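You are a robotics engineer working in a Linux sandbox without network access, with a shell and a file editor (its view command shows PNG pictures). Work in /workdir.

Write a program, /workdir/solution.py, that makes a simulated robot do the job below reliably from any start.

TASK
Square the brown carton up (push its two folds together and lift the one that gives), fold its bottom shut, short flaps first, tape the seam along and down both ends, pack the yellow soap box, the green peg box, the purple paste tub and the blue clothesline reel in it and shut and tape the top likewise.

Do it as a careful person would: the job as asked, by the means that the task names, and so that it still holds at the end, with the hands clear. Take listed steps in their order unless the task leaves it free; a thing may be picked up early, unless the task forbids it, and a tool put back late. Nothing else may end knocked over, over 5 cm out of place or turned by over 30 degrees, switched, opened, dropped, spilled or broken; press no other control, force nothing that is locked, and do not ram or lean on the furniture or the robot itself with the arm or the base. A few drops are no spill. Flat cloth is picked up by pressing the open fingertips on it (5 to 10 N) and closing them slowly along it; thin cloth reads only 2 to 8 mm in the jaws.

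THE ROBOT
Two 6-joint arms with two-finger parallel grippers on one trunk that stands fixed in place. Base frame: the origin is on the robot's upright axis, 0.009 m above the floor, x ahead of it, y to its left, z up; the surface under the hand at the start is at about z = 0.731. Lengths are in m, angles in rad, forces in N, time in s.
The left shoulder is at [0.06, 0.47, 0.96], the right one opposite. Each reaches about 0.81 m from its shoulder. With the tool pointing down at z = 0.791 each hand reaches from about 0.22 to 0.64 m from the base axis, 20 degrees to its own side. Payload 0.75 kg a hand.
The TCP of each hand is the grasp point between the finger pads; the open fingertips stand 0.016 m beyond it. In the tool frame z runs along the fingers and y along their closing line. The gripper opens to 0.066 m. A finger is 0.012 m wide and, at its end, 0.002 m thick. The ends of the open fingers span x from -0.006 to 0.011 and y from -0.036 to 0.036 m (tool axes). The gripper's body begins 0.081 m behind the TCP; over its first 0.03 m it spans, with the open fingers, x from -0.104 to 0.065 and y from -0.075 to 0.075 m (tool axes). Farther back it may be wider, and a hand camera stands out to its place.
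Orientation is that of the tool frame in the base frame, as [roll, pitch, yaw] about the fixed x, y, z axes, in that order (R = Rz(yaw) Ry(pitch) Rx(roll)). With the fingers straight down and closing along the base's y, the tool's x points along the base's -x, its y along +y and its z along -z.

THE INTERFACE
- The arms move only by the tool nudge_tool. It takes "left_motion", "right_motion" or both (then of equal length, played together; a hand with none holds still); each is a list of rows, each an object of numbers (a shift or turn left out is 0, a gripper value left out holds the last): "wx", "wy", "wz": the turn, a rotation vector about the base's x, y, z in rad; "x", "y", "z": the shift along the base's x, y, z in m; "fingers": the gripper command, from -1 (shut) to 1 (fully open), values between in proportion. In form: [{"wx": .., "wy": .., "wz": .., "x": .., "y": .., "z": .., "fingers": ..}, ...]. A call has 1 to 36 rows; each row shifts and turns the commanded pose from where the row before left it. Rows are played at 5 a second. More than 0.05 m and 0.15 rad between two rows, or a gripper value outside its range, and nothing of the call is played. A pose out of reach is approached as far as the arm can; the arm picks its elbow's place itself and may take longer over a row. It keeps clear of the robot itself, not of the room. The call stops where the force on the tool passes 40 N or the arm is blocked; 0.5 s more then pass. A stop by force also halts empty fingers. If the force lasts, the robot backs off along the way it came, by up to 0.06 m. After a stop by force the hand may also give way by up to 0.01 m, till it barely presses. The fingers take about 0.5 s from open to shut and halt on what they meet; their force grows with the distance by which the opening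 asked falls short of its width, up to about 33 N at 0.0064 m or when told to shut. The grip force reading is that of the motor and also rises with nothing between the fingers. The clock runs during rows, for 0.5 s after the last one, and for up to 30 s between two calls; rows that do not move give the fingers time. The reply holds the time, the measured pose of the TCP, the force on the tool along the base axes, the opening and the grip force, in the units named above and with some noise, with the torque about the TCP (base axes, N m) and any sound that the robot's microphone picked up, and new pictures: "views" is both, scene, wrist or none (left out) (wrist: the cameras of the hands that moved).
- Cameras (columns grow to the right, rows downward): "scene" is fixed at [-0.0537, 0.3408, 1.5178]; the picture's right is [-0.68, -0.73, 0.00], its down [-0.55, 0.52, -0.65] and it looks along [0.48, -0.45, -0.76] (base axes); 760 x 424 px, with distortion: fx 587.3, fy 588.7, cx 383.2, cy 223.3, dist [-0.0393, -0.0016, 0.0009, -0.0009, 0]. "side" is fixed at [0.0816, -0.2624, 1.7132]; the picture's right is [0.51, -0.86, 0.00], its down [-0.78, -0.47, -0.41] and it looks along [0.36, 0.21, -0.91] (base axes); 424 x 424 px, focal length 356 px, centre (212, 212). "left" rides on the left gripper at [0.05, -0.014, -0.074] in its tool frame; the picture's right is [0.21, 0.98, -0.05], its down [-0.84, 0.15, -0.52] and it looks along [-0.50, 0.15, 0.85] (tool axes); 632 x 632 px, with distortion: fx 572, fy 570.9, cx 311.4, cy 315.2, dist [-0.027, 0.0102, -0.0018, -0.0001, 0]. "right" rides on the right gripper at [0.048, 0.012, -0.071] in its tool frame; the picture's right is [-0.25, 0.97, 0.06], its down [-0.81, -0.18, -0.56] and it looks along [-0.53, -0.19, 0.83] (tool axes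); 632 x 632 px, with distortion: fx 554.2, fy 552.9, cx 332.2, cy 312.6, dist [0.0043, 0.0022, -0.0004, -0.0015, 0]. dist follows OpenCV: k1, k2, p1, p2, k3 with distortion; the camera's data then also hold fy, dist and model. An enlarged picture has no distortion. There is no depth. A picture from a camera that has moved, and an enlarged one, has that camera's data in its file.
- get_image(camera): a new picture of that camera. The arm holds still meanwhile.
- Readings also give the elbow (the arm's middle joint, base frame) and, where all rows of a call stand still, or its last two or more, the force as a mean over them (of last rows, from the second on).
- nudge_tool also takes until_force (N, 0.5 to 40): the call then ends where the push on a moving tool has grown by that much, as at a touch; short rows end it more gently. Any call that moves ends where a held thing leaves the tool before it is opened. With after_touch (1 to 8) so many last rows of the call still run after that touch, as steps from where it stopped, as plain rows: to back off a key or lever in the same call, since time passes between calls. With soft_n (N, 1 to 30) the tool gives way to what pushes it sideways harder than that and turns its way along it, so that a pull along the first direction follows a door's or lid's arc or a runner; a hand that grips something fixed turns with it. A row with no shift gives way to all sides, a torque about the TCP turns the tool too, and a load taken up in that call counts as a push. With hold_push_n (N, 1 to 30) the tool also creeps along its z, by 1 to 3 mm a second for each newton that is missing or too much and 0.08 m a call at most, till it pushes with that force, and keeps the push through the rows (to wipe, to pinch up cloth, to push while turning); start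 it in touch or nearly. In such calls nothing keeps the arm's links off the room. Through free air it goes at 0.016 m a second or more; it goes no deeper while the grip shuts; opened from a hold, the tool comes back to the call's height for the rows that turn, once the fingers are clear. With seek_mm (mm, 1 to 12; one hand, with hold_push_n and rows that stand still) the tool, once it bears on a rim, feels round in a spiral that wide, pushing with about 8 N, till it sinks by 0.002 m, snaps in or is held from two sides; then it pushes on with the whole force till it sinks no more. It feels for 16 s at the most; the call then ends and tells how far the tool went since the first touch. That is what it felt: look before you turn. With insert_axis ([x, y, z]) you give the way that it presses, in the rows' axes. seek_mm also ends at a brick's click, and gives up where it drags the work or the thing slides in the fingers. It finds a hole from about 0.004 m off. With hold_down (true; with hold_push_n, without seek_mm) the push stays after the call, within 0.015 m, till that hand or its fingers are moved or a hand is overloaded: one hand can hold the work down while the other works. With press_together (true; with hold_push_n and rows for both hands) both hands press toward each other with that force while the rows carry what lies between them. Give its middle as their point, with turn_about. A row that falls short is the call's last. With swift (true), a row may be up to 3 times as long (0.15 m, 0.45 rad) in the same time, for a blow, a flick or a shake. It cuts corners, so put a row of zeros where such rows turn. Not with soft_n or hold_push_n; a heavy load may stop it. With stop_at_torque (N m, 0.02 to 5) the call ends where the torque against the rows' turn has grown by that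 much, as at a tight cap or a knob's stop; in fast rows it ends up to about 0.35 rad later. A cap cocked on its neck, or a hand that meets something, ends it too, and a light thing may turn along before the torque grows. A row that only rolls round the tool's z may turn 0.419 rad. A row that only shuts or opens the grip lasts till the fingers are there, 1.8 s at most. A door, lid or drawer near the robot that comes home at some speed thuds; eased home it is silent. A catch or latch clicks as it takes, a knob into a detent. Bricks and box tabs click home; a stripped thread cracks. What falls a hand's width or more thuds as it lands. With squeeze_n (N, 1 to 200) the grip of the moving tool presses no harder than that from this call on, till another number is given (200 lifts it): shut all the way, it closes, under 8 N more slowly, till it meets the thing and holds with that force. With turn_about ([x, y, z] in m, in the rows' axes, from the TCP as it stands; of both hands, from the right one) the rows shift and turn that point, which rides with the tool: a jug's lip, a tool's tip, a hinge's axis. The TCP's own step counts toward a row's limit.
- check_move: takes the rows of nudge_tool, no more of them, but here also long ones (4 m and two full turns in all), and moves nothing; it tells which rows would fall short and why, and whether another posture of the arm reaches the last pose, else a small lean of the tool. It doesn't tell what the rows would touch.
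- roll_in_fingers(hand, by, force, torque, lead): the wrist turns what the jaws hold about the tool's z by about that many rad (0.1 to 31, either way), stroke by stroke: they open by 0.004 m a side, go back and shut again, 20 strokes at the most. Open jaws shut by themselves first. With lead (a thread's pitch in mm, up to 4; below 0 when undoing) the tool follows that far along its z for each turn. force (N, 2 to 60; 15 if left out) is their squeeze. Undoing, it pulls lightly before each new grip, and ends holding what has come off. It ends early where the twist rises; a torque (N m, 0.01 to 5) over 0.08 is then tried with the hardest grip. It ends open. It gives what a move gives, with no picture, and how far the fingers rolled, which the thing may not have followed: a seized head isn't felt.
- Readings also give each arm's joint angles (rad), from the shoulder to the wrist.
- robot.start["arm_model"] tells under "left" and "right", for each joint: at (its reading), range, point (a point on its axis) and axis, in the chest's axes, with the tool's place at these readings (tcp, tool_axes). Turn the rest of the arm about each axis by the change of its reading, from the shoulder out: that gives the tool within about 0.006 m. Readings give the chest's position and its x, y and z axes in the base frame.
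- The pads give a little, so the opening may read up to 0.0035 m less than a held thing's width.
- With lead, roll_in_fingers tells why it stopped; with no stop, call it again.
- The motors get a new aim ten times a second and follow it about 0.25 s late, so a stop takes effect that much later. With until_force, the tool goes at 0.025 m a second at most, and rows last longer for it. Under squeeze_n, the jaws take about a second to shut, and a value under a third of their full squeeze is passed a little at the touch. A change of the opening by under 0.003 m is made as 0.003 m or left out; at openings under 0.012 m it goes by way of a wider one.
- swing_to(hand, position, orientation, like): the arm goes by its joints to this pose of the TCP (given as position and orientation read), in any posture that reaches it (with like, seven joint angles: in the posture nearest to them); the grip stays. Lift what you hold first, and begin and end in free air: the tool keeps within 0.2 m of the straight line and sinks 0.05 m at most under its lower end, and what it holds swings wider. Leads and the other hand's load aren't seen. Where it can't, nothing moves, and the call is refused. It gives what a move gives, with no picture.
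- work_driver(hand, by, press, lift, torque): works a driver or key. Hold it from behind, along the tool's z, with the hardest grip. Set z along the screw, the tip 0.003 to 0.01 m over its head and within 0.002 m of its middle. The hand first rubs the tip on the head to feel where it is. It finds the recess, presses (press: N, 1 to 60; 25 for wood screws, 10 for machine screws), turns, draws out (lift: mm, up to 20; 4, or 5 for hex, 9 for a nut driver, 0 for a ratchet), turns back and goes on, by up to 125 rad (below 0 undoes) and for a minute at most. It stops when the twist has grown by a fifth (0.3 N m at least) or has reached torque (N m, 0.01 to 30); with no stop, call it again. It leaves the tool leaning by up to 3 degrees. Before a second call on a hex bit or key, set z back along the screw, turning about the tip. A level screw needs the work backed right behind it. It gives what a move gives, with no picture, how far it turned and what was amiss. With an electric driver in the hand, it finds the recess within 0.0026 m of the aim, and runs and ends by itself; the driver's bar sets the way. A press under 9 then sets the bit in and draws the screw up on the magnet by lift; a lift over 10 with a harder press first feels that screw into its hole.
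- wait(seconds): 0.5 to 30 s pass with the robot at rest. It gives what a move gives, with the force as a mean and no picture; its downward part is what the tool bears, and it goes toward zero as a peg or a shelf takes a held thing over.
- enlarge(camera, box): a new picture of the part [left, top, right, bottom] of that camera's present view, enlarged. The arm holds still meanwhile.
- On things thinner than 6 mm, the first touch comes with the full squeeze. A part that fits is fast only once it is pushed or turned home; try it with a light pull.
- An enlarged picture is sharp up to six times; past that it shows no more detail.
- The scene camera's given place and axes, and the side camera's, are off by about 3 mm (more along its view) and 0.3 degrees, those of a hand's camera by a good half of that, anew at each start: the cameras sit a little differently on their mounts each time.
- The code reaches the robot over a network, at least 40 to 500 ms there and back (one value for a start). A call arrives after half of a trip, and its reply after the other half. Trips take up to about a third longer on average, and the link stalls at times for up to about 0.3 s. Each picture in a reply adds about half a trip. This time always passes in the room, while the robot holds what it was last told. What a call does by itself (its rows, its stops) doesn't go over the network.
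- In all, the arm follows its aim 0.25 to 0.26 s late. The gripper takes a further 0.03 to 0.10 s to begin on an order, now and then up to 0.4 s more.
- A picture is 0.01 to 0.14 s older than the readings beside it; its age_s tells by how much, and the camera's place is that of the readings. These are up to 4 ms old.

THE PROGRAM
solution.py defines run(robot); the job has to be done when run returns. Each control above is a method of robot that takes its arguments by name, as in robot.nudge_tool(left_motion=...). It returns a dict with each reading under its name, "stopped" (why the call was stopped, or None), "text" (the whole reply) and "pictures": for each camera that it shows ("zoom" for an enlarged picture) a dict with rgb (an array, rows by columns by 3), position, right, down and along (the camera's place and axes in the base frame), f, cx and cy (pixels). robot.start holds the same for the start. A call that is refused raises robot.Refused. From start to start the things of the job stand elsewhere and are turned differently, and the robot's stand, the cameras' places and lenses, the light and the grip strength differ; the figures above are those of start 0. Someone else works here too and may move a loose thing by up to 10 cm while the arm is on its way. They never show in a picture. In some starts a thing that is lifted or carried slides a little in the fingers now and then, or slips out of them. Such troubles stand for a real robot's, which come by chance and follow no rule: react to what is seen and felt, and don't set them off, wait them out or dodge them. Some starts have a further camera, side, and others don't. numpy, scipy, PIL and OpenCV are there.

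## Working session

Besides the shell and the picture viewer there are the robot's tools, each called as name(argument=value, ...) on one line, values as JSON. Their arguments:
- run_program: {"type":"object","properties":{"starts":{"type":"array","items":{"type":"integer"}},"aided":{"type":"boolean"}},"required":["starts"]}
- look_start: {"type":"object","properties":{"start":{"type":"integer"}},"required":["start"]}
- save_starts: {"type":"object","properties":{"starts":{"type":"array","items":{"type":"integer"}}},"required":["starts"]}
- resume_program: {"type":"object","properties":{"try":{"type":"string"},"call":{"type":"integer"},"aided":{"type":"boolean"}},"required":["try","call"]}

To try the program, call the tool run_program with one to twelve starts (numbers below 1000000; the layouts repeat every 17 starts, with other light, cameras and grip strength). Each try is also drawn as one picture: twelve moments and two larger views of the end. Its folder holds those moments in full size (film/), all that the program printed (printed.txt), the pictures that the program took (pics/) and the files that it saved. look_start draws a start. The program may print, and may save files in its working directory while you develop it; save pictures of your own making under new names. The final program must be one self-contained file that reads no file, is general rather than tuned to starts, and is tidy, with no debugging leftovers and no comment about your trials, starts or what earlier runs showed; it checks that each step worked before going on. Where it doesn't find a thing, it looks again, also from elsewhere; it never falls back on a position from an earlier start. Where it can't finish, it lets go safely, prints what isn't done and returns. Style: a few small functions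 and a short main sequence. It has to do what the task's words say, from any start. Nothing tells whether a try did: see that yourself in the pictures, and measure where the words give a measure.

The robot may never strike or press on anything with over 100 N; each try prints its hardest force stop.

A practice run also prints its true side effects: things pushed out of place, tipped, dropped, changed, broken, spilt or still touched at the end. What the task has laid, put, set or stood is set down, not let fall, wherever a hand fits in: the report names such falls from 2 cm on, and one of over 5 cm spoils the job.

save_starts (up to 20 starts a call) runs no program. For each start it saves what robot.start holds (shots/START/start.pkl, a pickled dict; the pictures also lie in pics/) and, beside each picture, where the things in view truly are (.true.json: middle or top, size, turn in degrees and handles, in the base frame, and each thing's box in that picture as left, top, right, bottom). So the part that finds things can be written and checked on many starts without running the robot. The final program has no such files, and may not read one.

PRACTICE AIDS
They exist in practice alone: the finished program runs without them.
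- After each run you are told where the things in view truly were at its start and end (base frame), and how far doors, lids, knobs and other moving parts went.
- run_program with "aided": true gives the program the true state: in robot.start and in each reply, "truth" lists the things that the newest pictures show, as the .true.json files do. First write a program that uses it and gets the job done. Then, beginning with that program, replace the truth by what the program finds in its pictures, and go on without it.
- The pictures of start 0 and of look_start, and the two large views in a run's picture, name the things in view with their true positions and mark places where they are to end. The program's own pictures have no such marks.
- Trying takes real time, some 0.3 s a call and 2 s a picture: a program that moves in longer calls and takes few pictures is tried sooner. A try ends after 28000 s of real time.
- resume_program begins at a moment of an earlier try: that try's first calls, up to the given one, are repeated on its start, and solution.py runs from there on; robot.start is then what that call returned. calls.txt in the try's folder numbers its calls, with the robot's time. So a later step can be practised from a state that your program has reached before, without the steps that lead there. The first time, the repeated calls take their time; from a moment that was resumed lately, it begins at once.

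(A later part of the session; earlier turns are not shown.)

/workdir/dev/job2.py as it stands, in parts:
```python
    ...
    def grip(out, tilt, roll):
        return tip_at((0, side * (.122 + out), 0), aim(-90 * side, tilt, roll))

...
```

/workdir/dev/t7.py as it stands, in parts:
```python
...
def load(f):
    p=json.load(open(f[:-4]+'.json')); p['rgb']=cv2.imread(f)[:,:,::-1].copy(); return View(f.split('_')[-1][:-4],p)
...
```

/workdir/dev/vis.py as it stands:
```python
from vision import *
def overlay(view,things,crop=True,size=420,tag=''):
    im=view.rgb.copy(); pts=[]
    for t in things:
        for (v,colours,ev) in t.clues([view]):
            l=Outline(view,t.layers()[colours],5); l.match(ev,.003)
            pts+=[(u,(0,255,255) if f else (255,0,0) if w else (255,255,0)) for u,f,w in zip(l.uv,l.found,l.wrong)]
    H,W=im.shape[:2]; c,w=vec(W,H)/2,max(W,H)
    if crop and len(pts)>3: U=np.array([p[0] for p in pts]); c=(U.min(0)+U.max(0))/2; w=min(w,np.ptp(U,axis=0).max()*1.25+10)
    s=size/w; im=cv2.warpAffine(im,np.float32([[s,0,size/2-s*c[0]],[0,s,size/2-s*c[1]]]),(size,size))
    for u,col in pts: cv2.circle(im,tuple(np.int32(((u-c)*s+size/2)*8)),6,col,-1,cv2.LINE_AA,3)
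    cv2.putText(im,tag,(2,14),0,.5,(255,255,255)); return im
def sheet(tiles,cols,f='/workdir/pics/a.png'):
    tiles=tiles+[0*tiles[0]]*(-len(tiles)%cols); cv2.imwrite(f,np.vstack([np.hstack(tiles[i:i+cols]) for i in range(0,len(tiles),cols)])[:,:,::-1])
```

```bash
cd /workdir; cat dev/job3.py dev/log.py dev/fake.py dev/t6.py; cat solution.py
```

```text
from job2 import *

# ---------------------------------------------------------------- packing

SLOTS = {'soap box': (-.048, .066), 'peg box': (.042, .06), 'paste tub': (.042, -.022), 'clothesline reel': (-.048, -.016)}


def grip_on(turn, tilt, pitch):
    """A grip across a good, in its frame: turned, tilted toward one finger and pitched about the closing line."""
    R = rot(Z, turn) @ rot(X, tilt) @ rot(Y, pitch) @ aim(0, 90)
    return tip_at(.008 * R[:, 2] * (1, 1, 0) + max(.015, .004 + .033 * abs(R[2, 1])) * Z, R)


def down_to(T, height=.07):
    return [pose(height * Z) @ T, T]


def turns_of(good):
    return range(0, 360, 180 if len(good.form) == 3 else 30)


def slot_of(bench, good):
    """Where a good is let go; it leans toward the middle, since only there the hand fits in."""
    x, y = SLOTS[good.name]
    return bench.things['carton'].T @ pose((x, y, -.085), rot(Y, -555 * x) @ rot(Z, 90))


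def packing_grips(bench, good):
    """The grips, with their costs, with which the right hand best reaches into the carton."""
    blocks = bench.room('carton', *GOODS) + list(bench.things['carton'].blocks(False))
    rated = [(abs(pitch) / 30 + bench.choose('right', [(0, down_to(slot_of(bench, good) @ grip_on(turn, 0, pitch), .21))],
                                             blocks, good.form[-2] + .012, None, .008)[0], turn, pitch)
             for turn, pitch in product((0, 180), (0, -15, 15, -22, 22))]
    return [(cost, grip_on(turn, 0, pitch)) for (cost, _, pitch), turn in product(sorted(rated)[:4], turns_of(good))]


def pick(bench, hand, good, grips):
    """Takes a good with the best of the grips."""
    for _ in range(3):
        stroke = bench.approach(hand, good, lambda: [(cost, down_to(good.T @ grip)) for cost, grip in grips], .066)
        bench.follow({hand: [pose(.03 * Z) @ stroke[1], stroke[1]]}, 2)
        bench.grip({hand: 0}, squeeze_n=10)
        held = inv(good.T) @ bench.measured(hand)
        bench.move({hand: stroke[:1]}, .08, push={hand: NONE})
        if abs(bench.width(hand) - good.form[-2]) < .01:
            bench.held[good.name] = held
            return bench.carry(hand, good, .1)
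        bench.grip({hand: .066}, squeeze_n=200)
    raise Failed(f'the {good.name} cannot be gripped')


def set_down(bench, hand, good, T, height, turns=(0,)):
    """Lowers the held good from a height to the pose T and lets go."""
    def strokes():
        return [(0, down_to(T @ pose(R=rot(Z, turn)) @ bench.held[good.name], height)) for turn in turns]

    blocks = bench.room('carton', *GOODS) + list(bench.things['carton'].blocks(False))
    stroke = bench.choose(hand, strokes(), blocks, bench.width(hand), None, .008)[1]
    if stroke is None:
        raise Failed(f'the {hand} hand cannot set the {good.name} down')
    goal = bench.go(hand, [(0, stroke)], enough=-1)[1] @ inv(bench.held[good.name])
    low = goal @ bench.carry(hand, good, .1)
    bench.follow({hand: [pose(z * Z) @ low for z in np.linspace(height, 0, int(height / .05) + 2)] + [low]}, 2, .08)
    bench.press({hand: NONE})
    bench.release(hand, good, bench.width(hand) + .012)
    bench.move({hand: [low @ pose(-.025 * Z), pose(height * Z) @ low @ pose(-.01 * Z)]}, .08)


def hand_over(bench, good, right_grips):
    """The left hand sets a good down where the right one can take it."""
    def costs(T):
        yield bench.crowding(good, .005) if T[2, 3] == bench.table else 1000 * max(0, block_distance(good.corners()[::2], [top]).max())
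        yield bench.rate('right', [(cost, down_to(T @ grip)) for cost, grip in right_grips], .066, (good.name,), .003)
        yield bench.rate('left', [(cost, down_to(T @ grip)) for cost, grip in left_grips], .066, (good.name,), .003)

    def rated(grips, T):
        return sorted([(cost + bench.rate('left', [(0, down_to(T @ grip))], .066, (good.name,), .003), grip) for cost, grip in grips],
                      key=lambda g: g[0])

    top = next(bench.things['board'].blocks())
    left_grips = rated([(abs(tilt) / 6 + abs(pitch) / 30, grip_on(turn, tilt, pitch))
                        for turn, tilt, pitch in product(turns_of(good), (0, 12, -12, 22, -22), range(-45, 46, 15))], good.T)[:8]
    spot = bench.best_place(good, [(3 * np.hypot(x - .35, y), pose((x, y, bench.table + z), rot(Z, yaw))) for x, y, z, yaw in product(
        np.arange(.28, .5, .04), np.arange(-.08, .13, .04), (0, .012), range(0, 360, 30))], costs)
    pick(bench, 'left', good, rated(left_grips, spot)[:1])
    set_down(bench, 'left', good, spot, .07)
    bench.watch('left', bench.things['carton'], 20, down=45, distance=.55)


def pack(name, bench):
    good = bench.things[name]
    grips = packing_grips(bench, good)
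    if bench.rate('right', [(cost, down_to(good.T @ grip)) for cost, grip in grips], .066, (name,), .003) > grips[0][0] + 1.5:
        hand_over(bench, good, grips)
    pick(bench, 'right', good, grips)
    set_down(bench, 'right', good, slot_of(bench, good), .21, turns_of(good))
    bench.watch('right', bench.things['carton'], down=55, distance=.4)
    K = see_carton(bench)
    good.T = K @ pose((*SLOTS[name], -.096), rot(Z, 90))
    bench.inside()  # dev


STEPS = [('finding the things', survey), ('squaring the carton up', square_up), ('standing it bottom up', stand_up),
         ('folding the bottom shut', fold_shut), ('taping the bottom', tape_bottom), ('turning the carton upright', turn_over),
         *[(f'packing the {name}', partial(pack, name)) for name in SLOTS],
         ('folding the top shut', fold_shut), ('taping the top', tape_top)]
"""debug wrapper round Bench"""
import pickle,os,glob,copy
from vis import *
np.set_printoptions(precision=3,suppress=True,linewidth=220)
NAMES={'soap box':'yellow soap box','peg box':'green peg box','paste tub':'purple paste tub','clothesline reel':'blue clothesline reel','gun':'red tape gun','board':'goods board','leaflet':'carton leaflet'}
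def yaw(T): return np.degrees(np.arctan2(-T[0,1],T[1,1]))
def mm(v): return '('+' '.join(f'{x*1e3:.0f}' for x in v)+')'
def deg(v): return mm(np.degrees(v)/1e3)
_fit=Thing.fit
def fit(t,views,*a,**k): t.q=_fit(t,views,*a,**k); LAST[:]=views; return t.q
Thing.fit=fit; LAST=[]
class Log(Bench):
    quiet=False
    def __init__(s,robot):
        s.n=s.moved=0; s.T={}; s.tiles=[]; s.upd(robot.start); Bench.__init__(s,robot)
    def upd(s,r):
        for t in r.get('truth') or []: s.T[t.get('name','carton leaflet')]=dict(t,n=s.n)
    def call(s,name,**k):
        r=Bench.call(s,name,**k); s.n+=1; s.upd(r)
        if name not in('get_image','enlarge'): s.moved=s.n
        known=('stops so far','t:','left_','right_','chest','left joints allow','right joints allow')
        ex=[l for l in r['text'].split('\n') if l and not l.startswith(known)] if name not in('get_image','enlarge') else []
        if ex: print(f'[{s.n}]',' / '.join(e.split('; the commanded')[0][:150] for e in ex).replace('heard: ',''),end=' ' if len(ex)==1 and 'heard' in ex[0] else '\n')
        return r
    def err(s,name):
        th=s.things[name]; t=s.T.get(NAMES.get(name,'brown carton'))
        if not t: return '?'
        if name=='carton': K,f=s.true_carton(); return mm(th.T[:3,3]-K[:3,3])+f" r{deg(rotvec(th.T[:3,:3]@K[:3,:3].T))} "+' '.join(f'{a:.0f}/{b:.0f}' for a,b in zip(th.form,f))
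        if name=='gun': return mm(th.T[:3,3]-t['handles'][0])+mm(place(th.T,(.0935,.0167,0))-t['centre'])
        c=np.vstack(sum(th.shape(*th.form).values(),[])); p=place(th.T,(c.min(0)+c.max(0))/2)
        return mm(p-t['centre'])+f" {(yaw(th.T)-t['yaw']+45)%90-45:.0f} "+(mm(np.sort(np.ptp(c,axis=0))-np.sort(t['size'])) if len(th.form) else '')
    def true_carton(s):
        nm=max(t['n'] for k,t in s.T.items() if k.startswith('brown'))
        T={k[13:]:t for k,t in s.T.items() if k.startswith('brown') and t['n']>=s.moved}
        a=s.a=next((180-T[k]['now'] if k[0]=='b' else T[k]['now'] for k in('back wall','left wall','right wall') if k in T),getattr(s,'a',2))
        d=.17*vec(0,-np.cos(np.radians(a)),np.sin(np.radians(a))); mid=dict(front=-d/2,back=d/2,left=.12*Y,right=-.12*Y); A=[];B=[]
        for w,c in mid.items():
            for e,sg in(('top',1),('bottom',-1)):
                k=f'{w} {e} flap'
                if k in T: A.append(c+X*sg*(.0505 if w in('front','back') else .0465)); B.append(T[k]['pivot'])
        if '' in T: A.append(-d/2-.002*Z); B.append(T['']['centre'])
        if len(A)<3: return np.eye(4),np.zeros(5)
        A=np.array(A);B=np.array(B); R=Rotation.align_vectors(B-B.mean(0),A-A.mean(0))[0].as_matrix(); M=pose(B.mean(0)-R@A.mean(0),R)
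        up=R[2,0]>.7; K=M@pose(R=rot(Y,90 if up else -90))@pose(.0505*Z)
        return K,[(a-90)*(-1 if up else 1)]+[T.get(f"{w} {'top' if up else 'bottom'} flap",{}).get('now',np.nan) for w in (('front','left','back','right') if up else ('back','left','front','right'))]
    def note(s,tag=''):
        s.call('get_image',camera=s.fixed[-1]); K,f=s.true_carton()
        print('  ',s.n,tag,mm(place(K,-.0505*Z)),f'y{yaw(K):.0f} t{deg(np.arcsin(K[2,:2]))}',*[f'{a:.0f}' for a in f],'lag',*[mm(rot(Z,-yaw(K))@s.lag(h)) for h in HANDS])
    def roller(s,K):
        s.call('get_image',camera='right'); t=s.T['red tape gun']; G=s.measured('right')@inv(s.held['gun']); h,c=place(inv(G),t['handles'][0]),place(inv(G),t['centre']); d=c-h-vec(.0936,.0165,0)
        D=pose(h,Rotation.from_rotvec((0,-d[2]/.0936,d[1]/.0936)).as_matrix()); print('  ',s.n,'roller',mm(place(inv(K)@G,ROLLER)),'true',mm(place(inv(K)@G@D,ROLLER)))
    def inside(s):
        K=s.true_carton()[0]; print('  ',*[k[:4]+mm(p)+f"t{t['tilt']}" for k in GOODS for t in [s.T[NAMES[k]]] for p in [place(inv(K),t['centre'])] if abs(p[1])<.13])
    def show(s,thing,tag):
        sheet([overlay(v,[thing],size=380,tag=f'{s.n} {v.camera}') for v in LAST[-4:]],4,f'look{s.n}.jpg')
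        print('  ',s.n,tag,thing.name[:6],f'q{thing.q:.2f}',mm(thing.T[:2,3])+f'{yaw(thing.T):.0f}','err',s.err(thing.name))
    def look(s,thing,*a,**k):
        try: return Bench.look(s,thing,*a,**k)
        finally: s.show(thing,'look')
    def carry(s,hand,thing,*a,**k):
        H=Bench.carry(s,hand,thing,*a,**k); s.show(thing,f'held{mm(H[:3,3])}a{np.degrees(np.arctan2(H[0,2],-H[2,2])):.0f} w{s.width(hand)*1e3:.0f}'); return H
    def save(s,stage):
        r=s.robot; s.robot=None; os.makedirs('st',exist_ok=True); pickle.dump((stage,s),open('st/'+'_'.join(f'{v:.4f}' for v in key(s.reply))+'.pkl','wb')); s.robot=r
def key(r): return np.r_[r['left_position'],r['right_position']]
def main(robot,stages,last=None):
    import traceback
    first=0
    if robot.start['t']>1:
        f=[f for f in sorted(glob.glob('/workdir/runs/*/st/*_*_*.pkl')) if np.abs(vec(*os.path.basename(f)[:-4].split('_'))-key(robot.start)).max()<.002][-1]; first,b=pickle.load(open(f,'rb')); b.robot=robot
    else: b=Log(robot)
    for i,(words,step) in list(enumerate(stages))[first:last]:
        try: step(b)
        except Failed as e:
            print('FAILED',b.n,words,':',e,[f'{f.name}:{f.lineno}' for f in traceback.extract_tb(e.__traceback__)[1:]]); return
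        b.save(i+1); print(f'== {b.n} done:',words)
        if i==0: print('  ',*[k[:3]+b.err(k)+f'q{t.q:.1f}' for k,t in b.things.items()])
"""kinematic stand-in for the robot, and a Bench that knows the truth"""
from log import *
class Fake:
    class Refused(Exception): pass
    def __init__(s,n):
        s.n=n; s.start=pickle.load(open(f'/workdir/shots/{n}/start.pkl','rb')); s.a={h:Arm(h) for h in HANDS}
        for h,a in s.a.items(): q=np.delete(s.start[h+'_joint angles'],2)*a.signs; a.q=q-a.droop(q); a.sent=a.tool()
        s.r=dict(s.start,text='',stopped=None)
GUNS={1:(302,101,55),2:(347,110,-28),3:(318,108,42),6:(327,143,-30),8:(315,132,0),9:(350,165,-55),10:(350,170,0),14:(320,88,20),15:(333,128,45),16:(325,132,-3)}
class Dry(Log):
    def __init__(s,robot):
        Log.__init__(s,robot); n=robot.n%17; T=pickle.load(open('/workdir/dev/layouts.pkl','rb'))[n]; c=T['brown carton']; s.table=zt=c['foot_top_z'][0]
        F=pose((*c['centre'][:2],zt),rot(Z,c['yaw']+90)); at=lambda t,z,turn=0: pose((*t['centre'][:2],z),rot(Z,t['yaw']+turn))
        add=lambda *a: s.things.update({a[0]:Thing(*a)})
        add('carton',carton_shape,F@pose((-.0505,-.085,.007),rot(Y,-90)),(-88,0,0,0,0,0))
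        t=T.get('goods board',dict(centre=(.53,.18),yaw=85,size=(.19,.28))); add('board',board_shape,at(t,zt,90),t['size'][1::-1])
        t=T.get('carton leaflet'); add('leaflet',leaflet_shape,at(t,zt,(t['yaw']+180)%180-90-t['yaw'])@pose(-.0965*X) if t else F@pose((.21,-.08,0)))
        t=T.get('red tape gun')
        if t: add('gun',gun_shape,pose(t['handles'][0],rot(Z,t['yaw'])))
        else: u,v,a=GUNS[n]; add('gun',gun_shape,pose((.05+(263-v)/333,(155-u)/333,zt+.029),rot(Z,a))@pose((-.125,-.025,0)))
        for k,(shape,size) in GOODS.items():
            t=T.get(NAMES[k]) or dict(centre=place(s.things['board'].T,(-.1,.05,0)),yaw=0,size=size); add(k,shape,at(t,zt+.012),t['size'][-len(size):])
        s.edge=cv2.convexHull(np.float32(np.vstack([t.corners() for t in s.things.values()]+[place(F,[(0,-.8,0),(.5,-.8,0),(.5,.3,0),(-.13,.3,0)])])[:,:2]))
    def joints(s,h): return Log.joints(s,h) if s.arms[h].q is None else s.arms[h].q
    def width(s,h): return s.arms[h].opening or .05
    def call(s,name,**k): return dict(s.robot.r,heard='rip')
    def view(s,*a): return None
    def look(s,*a,**k): return 0
    def find(s,*a,**k): pass
    def note(s,*a): pass
    def inside(s,*a): pass
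    def roller(s,*a): pass
    def show(s,*a): pass
Thing.fit=lambda *a,**k: 1
from fake import *
from job3 import *
import sys,traceback,time
for n in map(int,sys.argv[1:]):
    b=Dry(Fake(n)); t=time.time(); print(n,end='')
    try:
        for _,f in STEPS[1:]: f(b)
    except Failed as e: print('FAILED',e,[f'{f.name}:{f.lineno}' for f in traceback.extract_tb(e.__traceback__)[1:]])
    print('   ',round(time.time()-t),'s')
import sys; sys.path.insert(0,'/workdir/dev')
from log import main
from job3 import *
def run(robot): main(robot,STEPS)
```

View /workdir/runs/077_start5/look329.jpg

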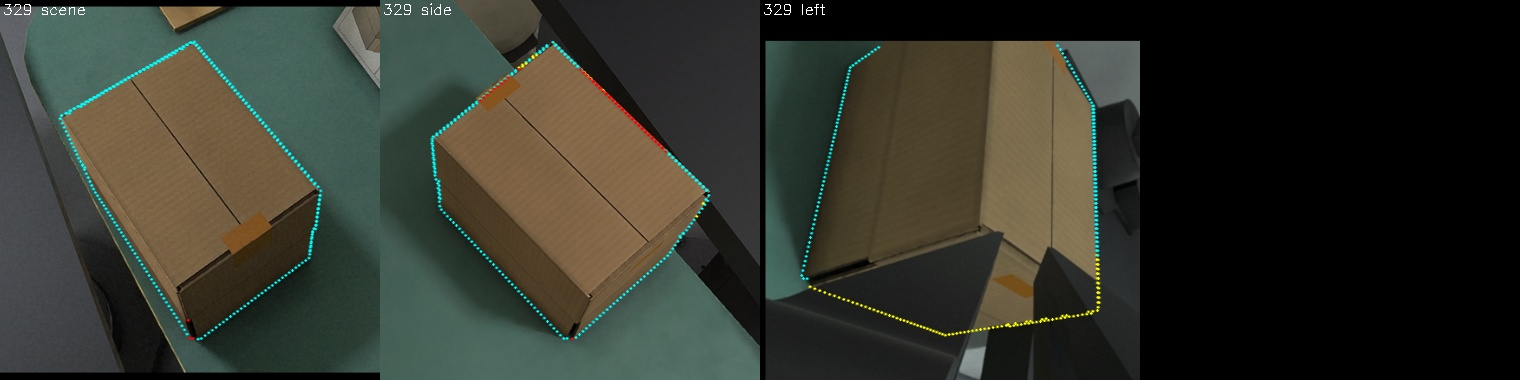

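```bash
cd /workdir; cat dev/vis.py dev/mont.py dev/m; python3 dev/mont.py pics/a.png 1 1 runs/077_start5/look{100,254,263,275,294}.jpg; python3 dev/mont.py pics/b.png 1 1 runs/077_start5/look{532,546,484,431}.jpg
```

```text
from vision import *
def overlay(view,things,crop=True,size=420,tag=''):
    im=view.rgb.copy(); pts=[]
    for t in things:
        for (v,colours,ev) in t.clues([view]):
            l=Outline(view,t.layers()[colours],5); l.match(ev,.003)
            pts+=[(u,(0,255,255) if f else (255,0,0) if w else (255,255,0)) for u,f,w in zip(l.uv,l.found,l.wrong)]
    H,W=im.shape[:2]; c,w=vec(W,H)/2,max(W,H)
    if crop and len(pts)>3: U=np.array([p[0] for p in pts]); c=(U.min(0)+U.max(0))/2; w=min(w,np.ptp(U,axis=0).max()*1.25+10)
    s=size/w; im=cv2.warpAffine(im,np.float32([[s,0,size/2-s*c[0]],[0,s,size/2-s*c[1]]]),(size,size))
    for u,col in pts: cv2.circle(im,tuple(np.int32(((u-c)*s+size/2)*8)),6,col,-1,cv2.LINE_AA,3)
    cv2.putText(im,tag,(2,14),0,.5,(255,255,255)); return im
def sheet(tiles,cols,f='/workdir/pics/a.png'):
    tiles=tiles+[0*tiles[0]]*(-len(tiles)%cols); cv2.imwrite(f,np.vstack([np.hstack(tiles[i:i+cols]) for i in range(0,len(tiles),cols)])[:,:,::-1])
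import sys,cv2,numpy as np
out=sys.argv[1]; cols=int(sys.argv[2]); sc=float(sys.argv[3]); fs=sys.argv[4:]
ims=[cv2.imread(f) for f in fs]
ims=[cv2.resize(i,None,fx=sc,fy=sc,interpolation=cv2.INTER_AREA if sc<1 else cv2.INTER_CUBIC) for i in ims]
h=max(i.shape[0] for i in ims); w=max(i.shape[1] for i in ims)
rows=(len(ims)+cols-1)//cols
M=np.zeros((rows*h,cols*w,3),np.uint8)
for k,i in enumerate(ims):
    i=i.copy(); cv2.putText(i,'/'.join(fs[k].split('/')[-3:]).replace('pics/','').replace('.png',''),(3,12),0,0.4,(0,255,255),1)
    M[k//cols*h:k//cols*h+i.shape[0],k%cols*w:k%cols*w+i.shape[1]]=i
cv2.imwrite(out,M)
#!/bin/bash
# m cols scale [glob...] : montage of newest run's pictures into pics/a.png
d=$(ls -d /workdir/runs/* | tail -1); [ -n "$R" ] && d=$(ls -d /workdir/runs/$R* | tail -1); cd $d/pics; c=$1; s=$2; shift; shift
if [ $# -eq 0 ]; then f=$(ls *.png | grep -v '^000'); else f=$(ls $@); fi
rm -f /workdir/pics/a.png; python3 /workdir/dev/mont.py /workdir/pics/a.png $c $s $f
```

View /workdir/pics/a.png

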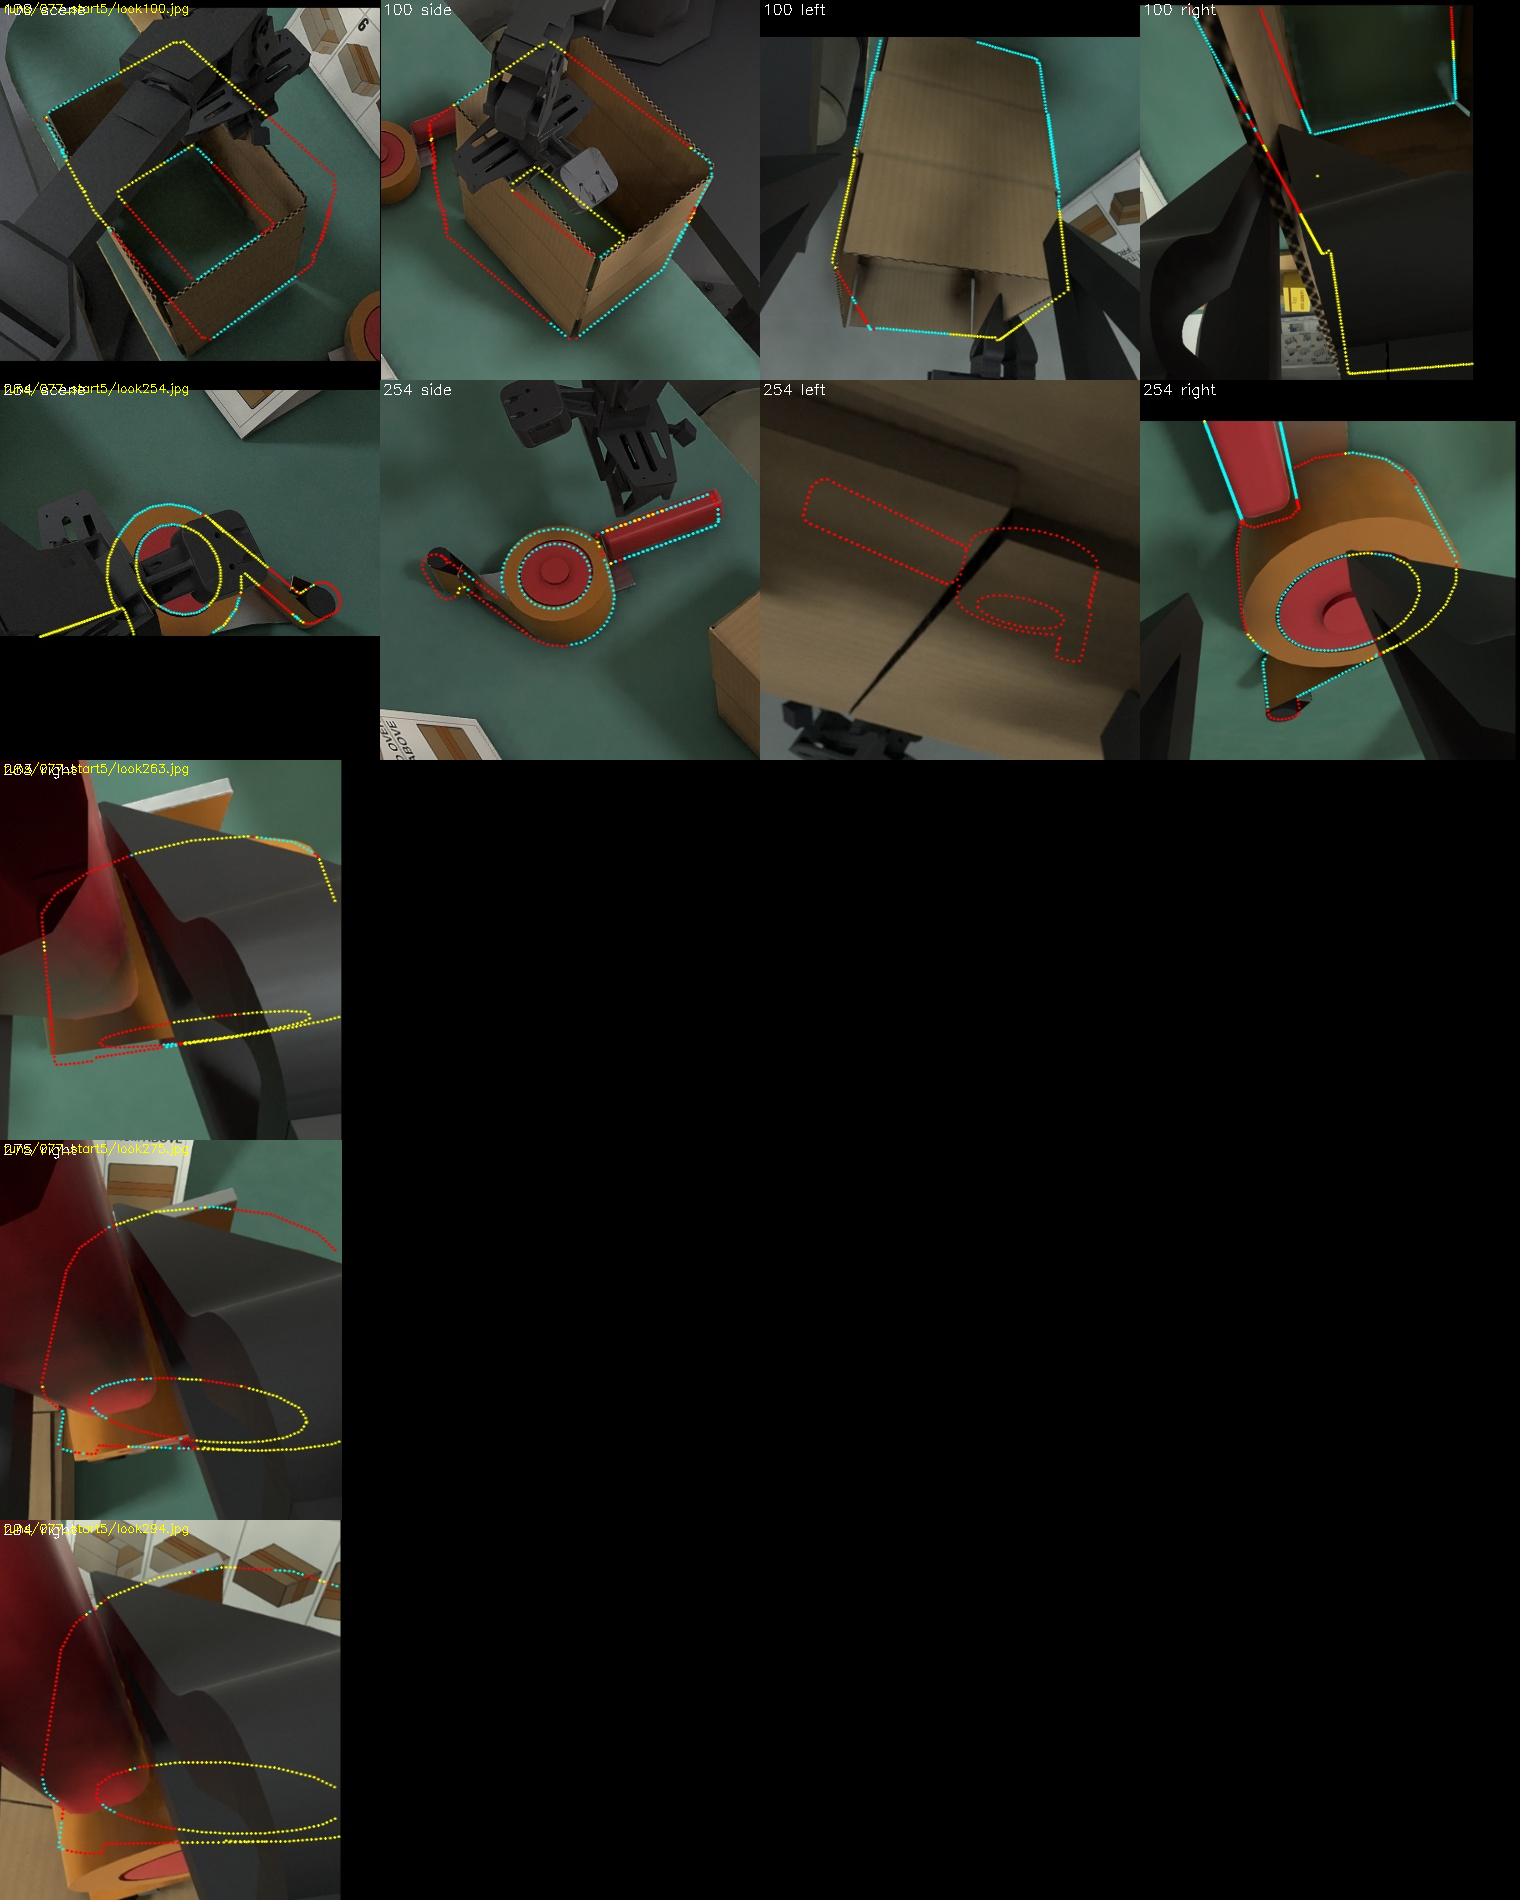

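View /workdir/pics/b.png

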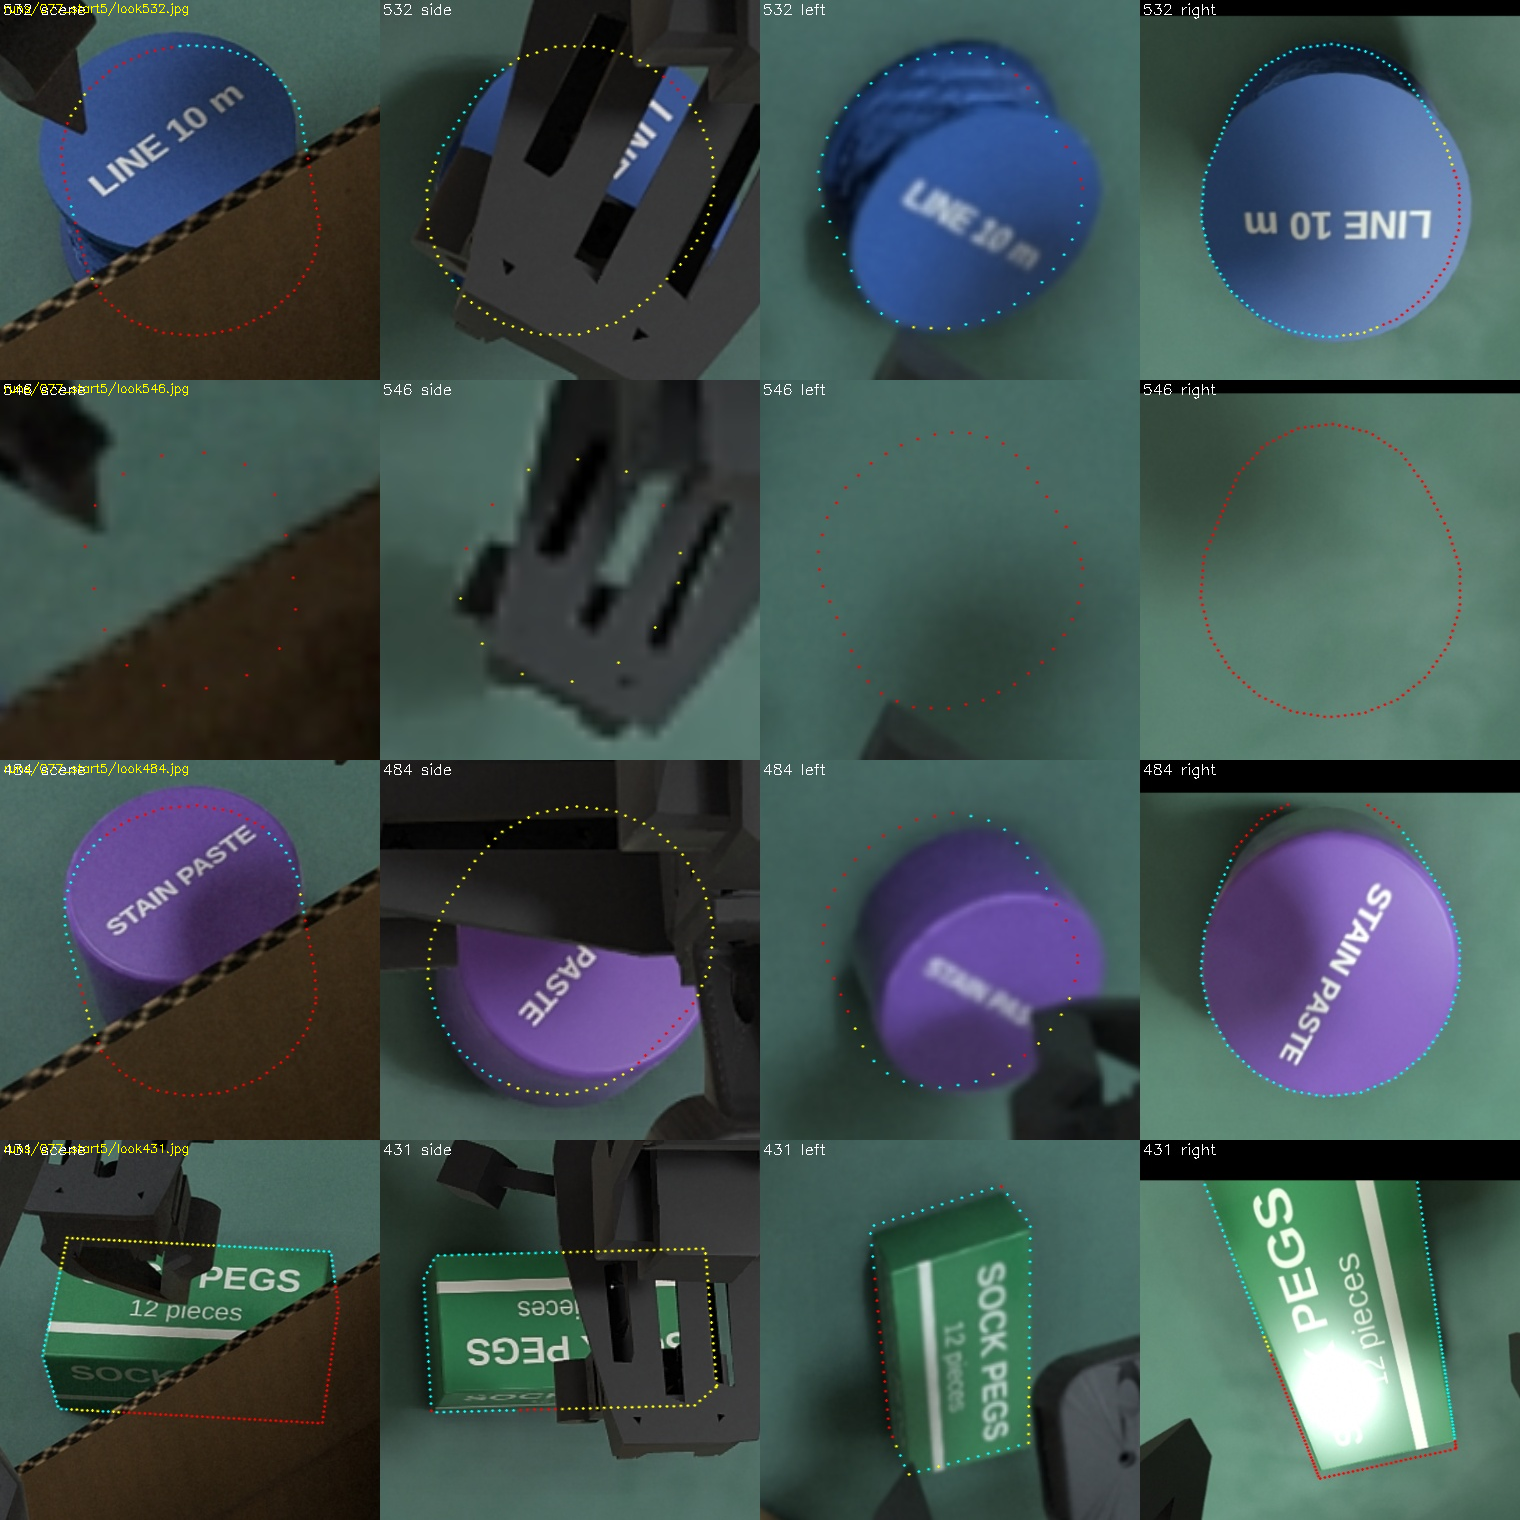

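```bash
cd /workdir; df -h . | tail -1; du -sh runs; for d in runs/07[3-7]*; do echo $d $(stat -c %y $d/solution.py | cut -c12-19) first $(ls -tr $d/pics/* | head -1 | xargs stat -c %y | cut -c12-19) last $(ls -t $d/pics/* | head -1 | xargs stat -c %y | cut -c12-19) film $(stat -c %y $d/film.png | cut -c12-19) pics $(ls $d/pics/*.png | wc -l) $(tail -1 $d/calls.txt | cut -c1-60); done; ls -l --time-style=full-iso runs/077_start5/st runs/077_start5/look{56,81,127,248,326,348,405,546}.jpg | cut -c25-; head -5 runs/077_start5/calls.txt; awk '{print $2,$3,$4}' runs/077_start5/calls.txt | grep -o '[a-z_]\{4,\}' | sort | uniq -c
```

```text
/dev/vda        252G  3.3G   78G   4% /
1.5G	runs
runs/073_start0 18:27:08 first 00:00:00 last 00:00:00 film 00:00:00 pics 12 27 52.8 s nudge_tool
runs/073_start12 18:26:42 first 00:00:00 last 00:00:00 film 00:00:00 pics 10 22 45.0 s nudge_tool
runs/073_start30 18:26:35 first 00:00:00 last 00:00:00 film 00:00:00 pics 22 38 68.3 s get_image
runs/073_start4 18:26:43 first 00:00:00 last 00:00:00 film 00:00:00 pics 22 38 65.8 s get_image
runs/073_start5 18:26:40 first 00:00:00 last 00:00:00 film 00:00:00 pics 22 38 70.5 s get_image
runs/073_start7 18:27:11 first 00:00:00 last 00:00:00 film 00:00:00 pics 22 35 62.1 s get_image
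runs/074_start11 18:38:21 first 00:00:00 last 00:00:00 film 00:00:00 pics 49 88 181.4 s get_image
runs/074_start12 18:38:19 first 00:00:00 last 00:00:00 film 00:00:00 pics 44 68 103.8 s get_image
runs/075_start5 18:46:23 first 00:00:00 last 00:00:00 film 00:00:00 pics 47 85 195.7 s get_image
runs/076_start5 18:53:19 first 00:00:00 last 00:00:00 film 00:00:00 pics 1 50 80.9 s get_image
runs/077_start5 18:57:15 first 00:00:00 last 00:00:00 film 00:00:00 pics 162 546 1044.2 s get_image
 142048 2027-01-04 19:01:13.637597549 +0000 runs/077_start5/look127.jpg
 146828 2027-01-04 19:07:45.113372415 +0000 runs/077_start5/look248.jpg
  99984 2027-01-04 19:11:06.479094512 +0000 runs/077_start5/look326.jpg
 142000 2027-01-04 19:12:05.344520014 +0000 runs/077_start5/look348.jpg
 161719 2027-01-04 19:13:42.142476364 +0000 runs/077_start5/look405.jpg
  70615 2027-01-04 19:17:47.958075422 +0000 runs/077_start5/look546.jpg
 102229 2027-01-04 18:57:23.941419149 +0000 runs/077_start5/look56.jpg
 141646 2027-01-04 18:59:35.497568068 +0000 runs/077_start5/look81.jpg



 15628843 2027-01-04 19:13:42.147885491 +0000 0.1139_-0.0042_1.1431_0.1935_-0.3667_1.0641.pkl
 15628845 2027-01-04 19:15:15.463888902 +0000 0.1152_-0.0051_1.1465_0.1940_-0.3643_1.0649.pkl
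 15628844 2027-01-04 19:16:43.917703310 +0000 0.1158_-0.0039_1.1475_0.1965_-0.3640_1.0658.pkl
 15628607 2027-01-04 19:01:13.639858134 +0000 0.2483_-0.0021_1.0627_0.4130_-0.1780_1.0447.pkl
 15628980 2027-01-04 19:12:05.347881953 +0000 0.2890_-0.0832_0.9123_0.3485_-0.4047_0.9109.pkl
 15628627 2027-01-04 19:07:45.119872442 +0000 0.3077_-0.1009_0.9467_0.3342_-0.3387_0.9586.pkl
 15628639 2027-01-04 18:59:35.503854547 +0000 0.4328_0.1653_1.0135_0.4222_-0.2114_0.9669.pkl
 15629105 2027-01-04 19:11:06.483879802 +0000 0.4794_0.0701_1.0304_0.5659_-0.6966_0.8875.pkl
1 3.9 s nudge_tool
2 4.9 s swing_to
3 5.1 s get_image
4 5.5 s get_image
5 5.8 s get_image
     65 enlarge
    127 get_image
    331 nudge_tool
     13 swing_to
     10 wait
```

```bash
cd /workdir; ls -lt dev | head -8; ls runs | tail -3; python3 - <<'E'
import json,glob
t=json.load(open(sorted(glob.glob('shots/5/pics/*.true.json'))[-1]))
for x in (t if isinstance(t,list) else t.get('things',t)):
    if 'gun' in str(x.get('name')) or 'tape' in str(x.get('name')): print(x)
E
```

```text
total 312
drwxr-xr-x 2 agent agent  4096 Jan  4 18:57 __pycache__
-rw-r--r-- 1 agent agent  5645 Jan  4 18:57 log.py
-rw-r--r-- 1 agent agent   141 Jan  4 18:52 t8.py
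-rw-r--r-- 1 agent agent  6610 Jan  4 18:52 job1.py
-rw-r--r-- 1 agent agent  2354 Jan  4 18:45 fake.py
-rw-r--r-- 1 agent agent   351 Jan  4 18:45 t6.py
-rw-r--r-- 1 agent agent  5550 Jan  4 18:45 job3.py
075_start5
076_start5
077_start5
```

```bash
cd /workdir
grep -h -o '{[^{}]*tape gun[^{}]*}' <(cat shots/*/pics/*.true.json | tr -d '\n ' | sed 's/redtapegun/red tape gun/g') | head -2; ls runs/077_start5/pics | sed -n 150,200p | tr '\n' ' '
```

```text
{"name":"red tape gun","centre":[0.262,-0.662,0.765],"size":[0.307,0.125,0.058],"yaw":5.0,"tilt":0,"foot_top_z":[0.736,0.794],"handles":[[0.171,-0.687,0.765]]}
{"name":"red tape gun","centre":[0.262,-0.662,0.765],"size":[0.307,0.125,0.058],"yaw":5.0,"tilt":0,"foot_top_z":[0.736,0.794],"handles":[[0.171,-0.687,0.765]],"box":[-16,163,55,397]}
314_right.png 319_right.json 319_right.png 322_right.json 322_right.png 329_right.json 329_right.png 330_zoom.json 330_zoom.png 331_zoom.json 331_zoom.png 332_left.json 332_left.png 333_right.json 333_right.png 334_right.json 334_right.png 343_right.json 343_right.png 350_right.json 350_right.png 357_right.json 357_right.png 365_scene.json 365_scene.png 366_zoom.json 366_zoom.png 367_right.json 367_right.png 368_zoom.json 368_zoom.png 369_zoom.json 369_zoom.png 370_left.json 370_left.png 382_side.json 382_side.png 387_zoom.json 387_zoom.png 388_zoom.json 388_zoom.png 389_left.json 389_left.png 390_right.json 390_right.png 395_zoom.json 395_zoom.png 396_zoom.json 396_zoom.png 397_left.json 397_left.png 
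```

```bash
cd /workdir; ls runs/077_start5/pics/*.png | sed -n 62,80p | xargs -n1 basename | tr '\n' ' '; R=077 dev/m 3 .7 330_zoom.png 331_zoom.png 332_left.png $(cd runs/077_start5/pics; ls 28?_zoom.png | tail -2) 369_zoom.png
```

```text
267_right.png 283_zoom.png 284_zoom.png 285_left.png 286_right.png 289_zoom.png 290_zoom.png 291_left.png 292_right.png 298_right.png 301_right.png 306_right.png 312_right.png 314_right.png 319_right.png 322_right.png 329_right.png 330_zoom.png 331_zoom.png 
```

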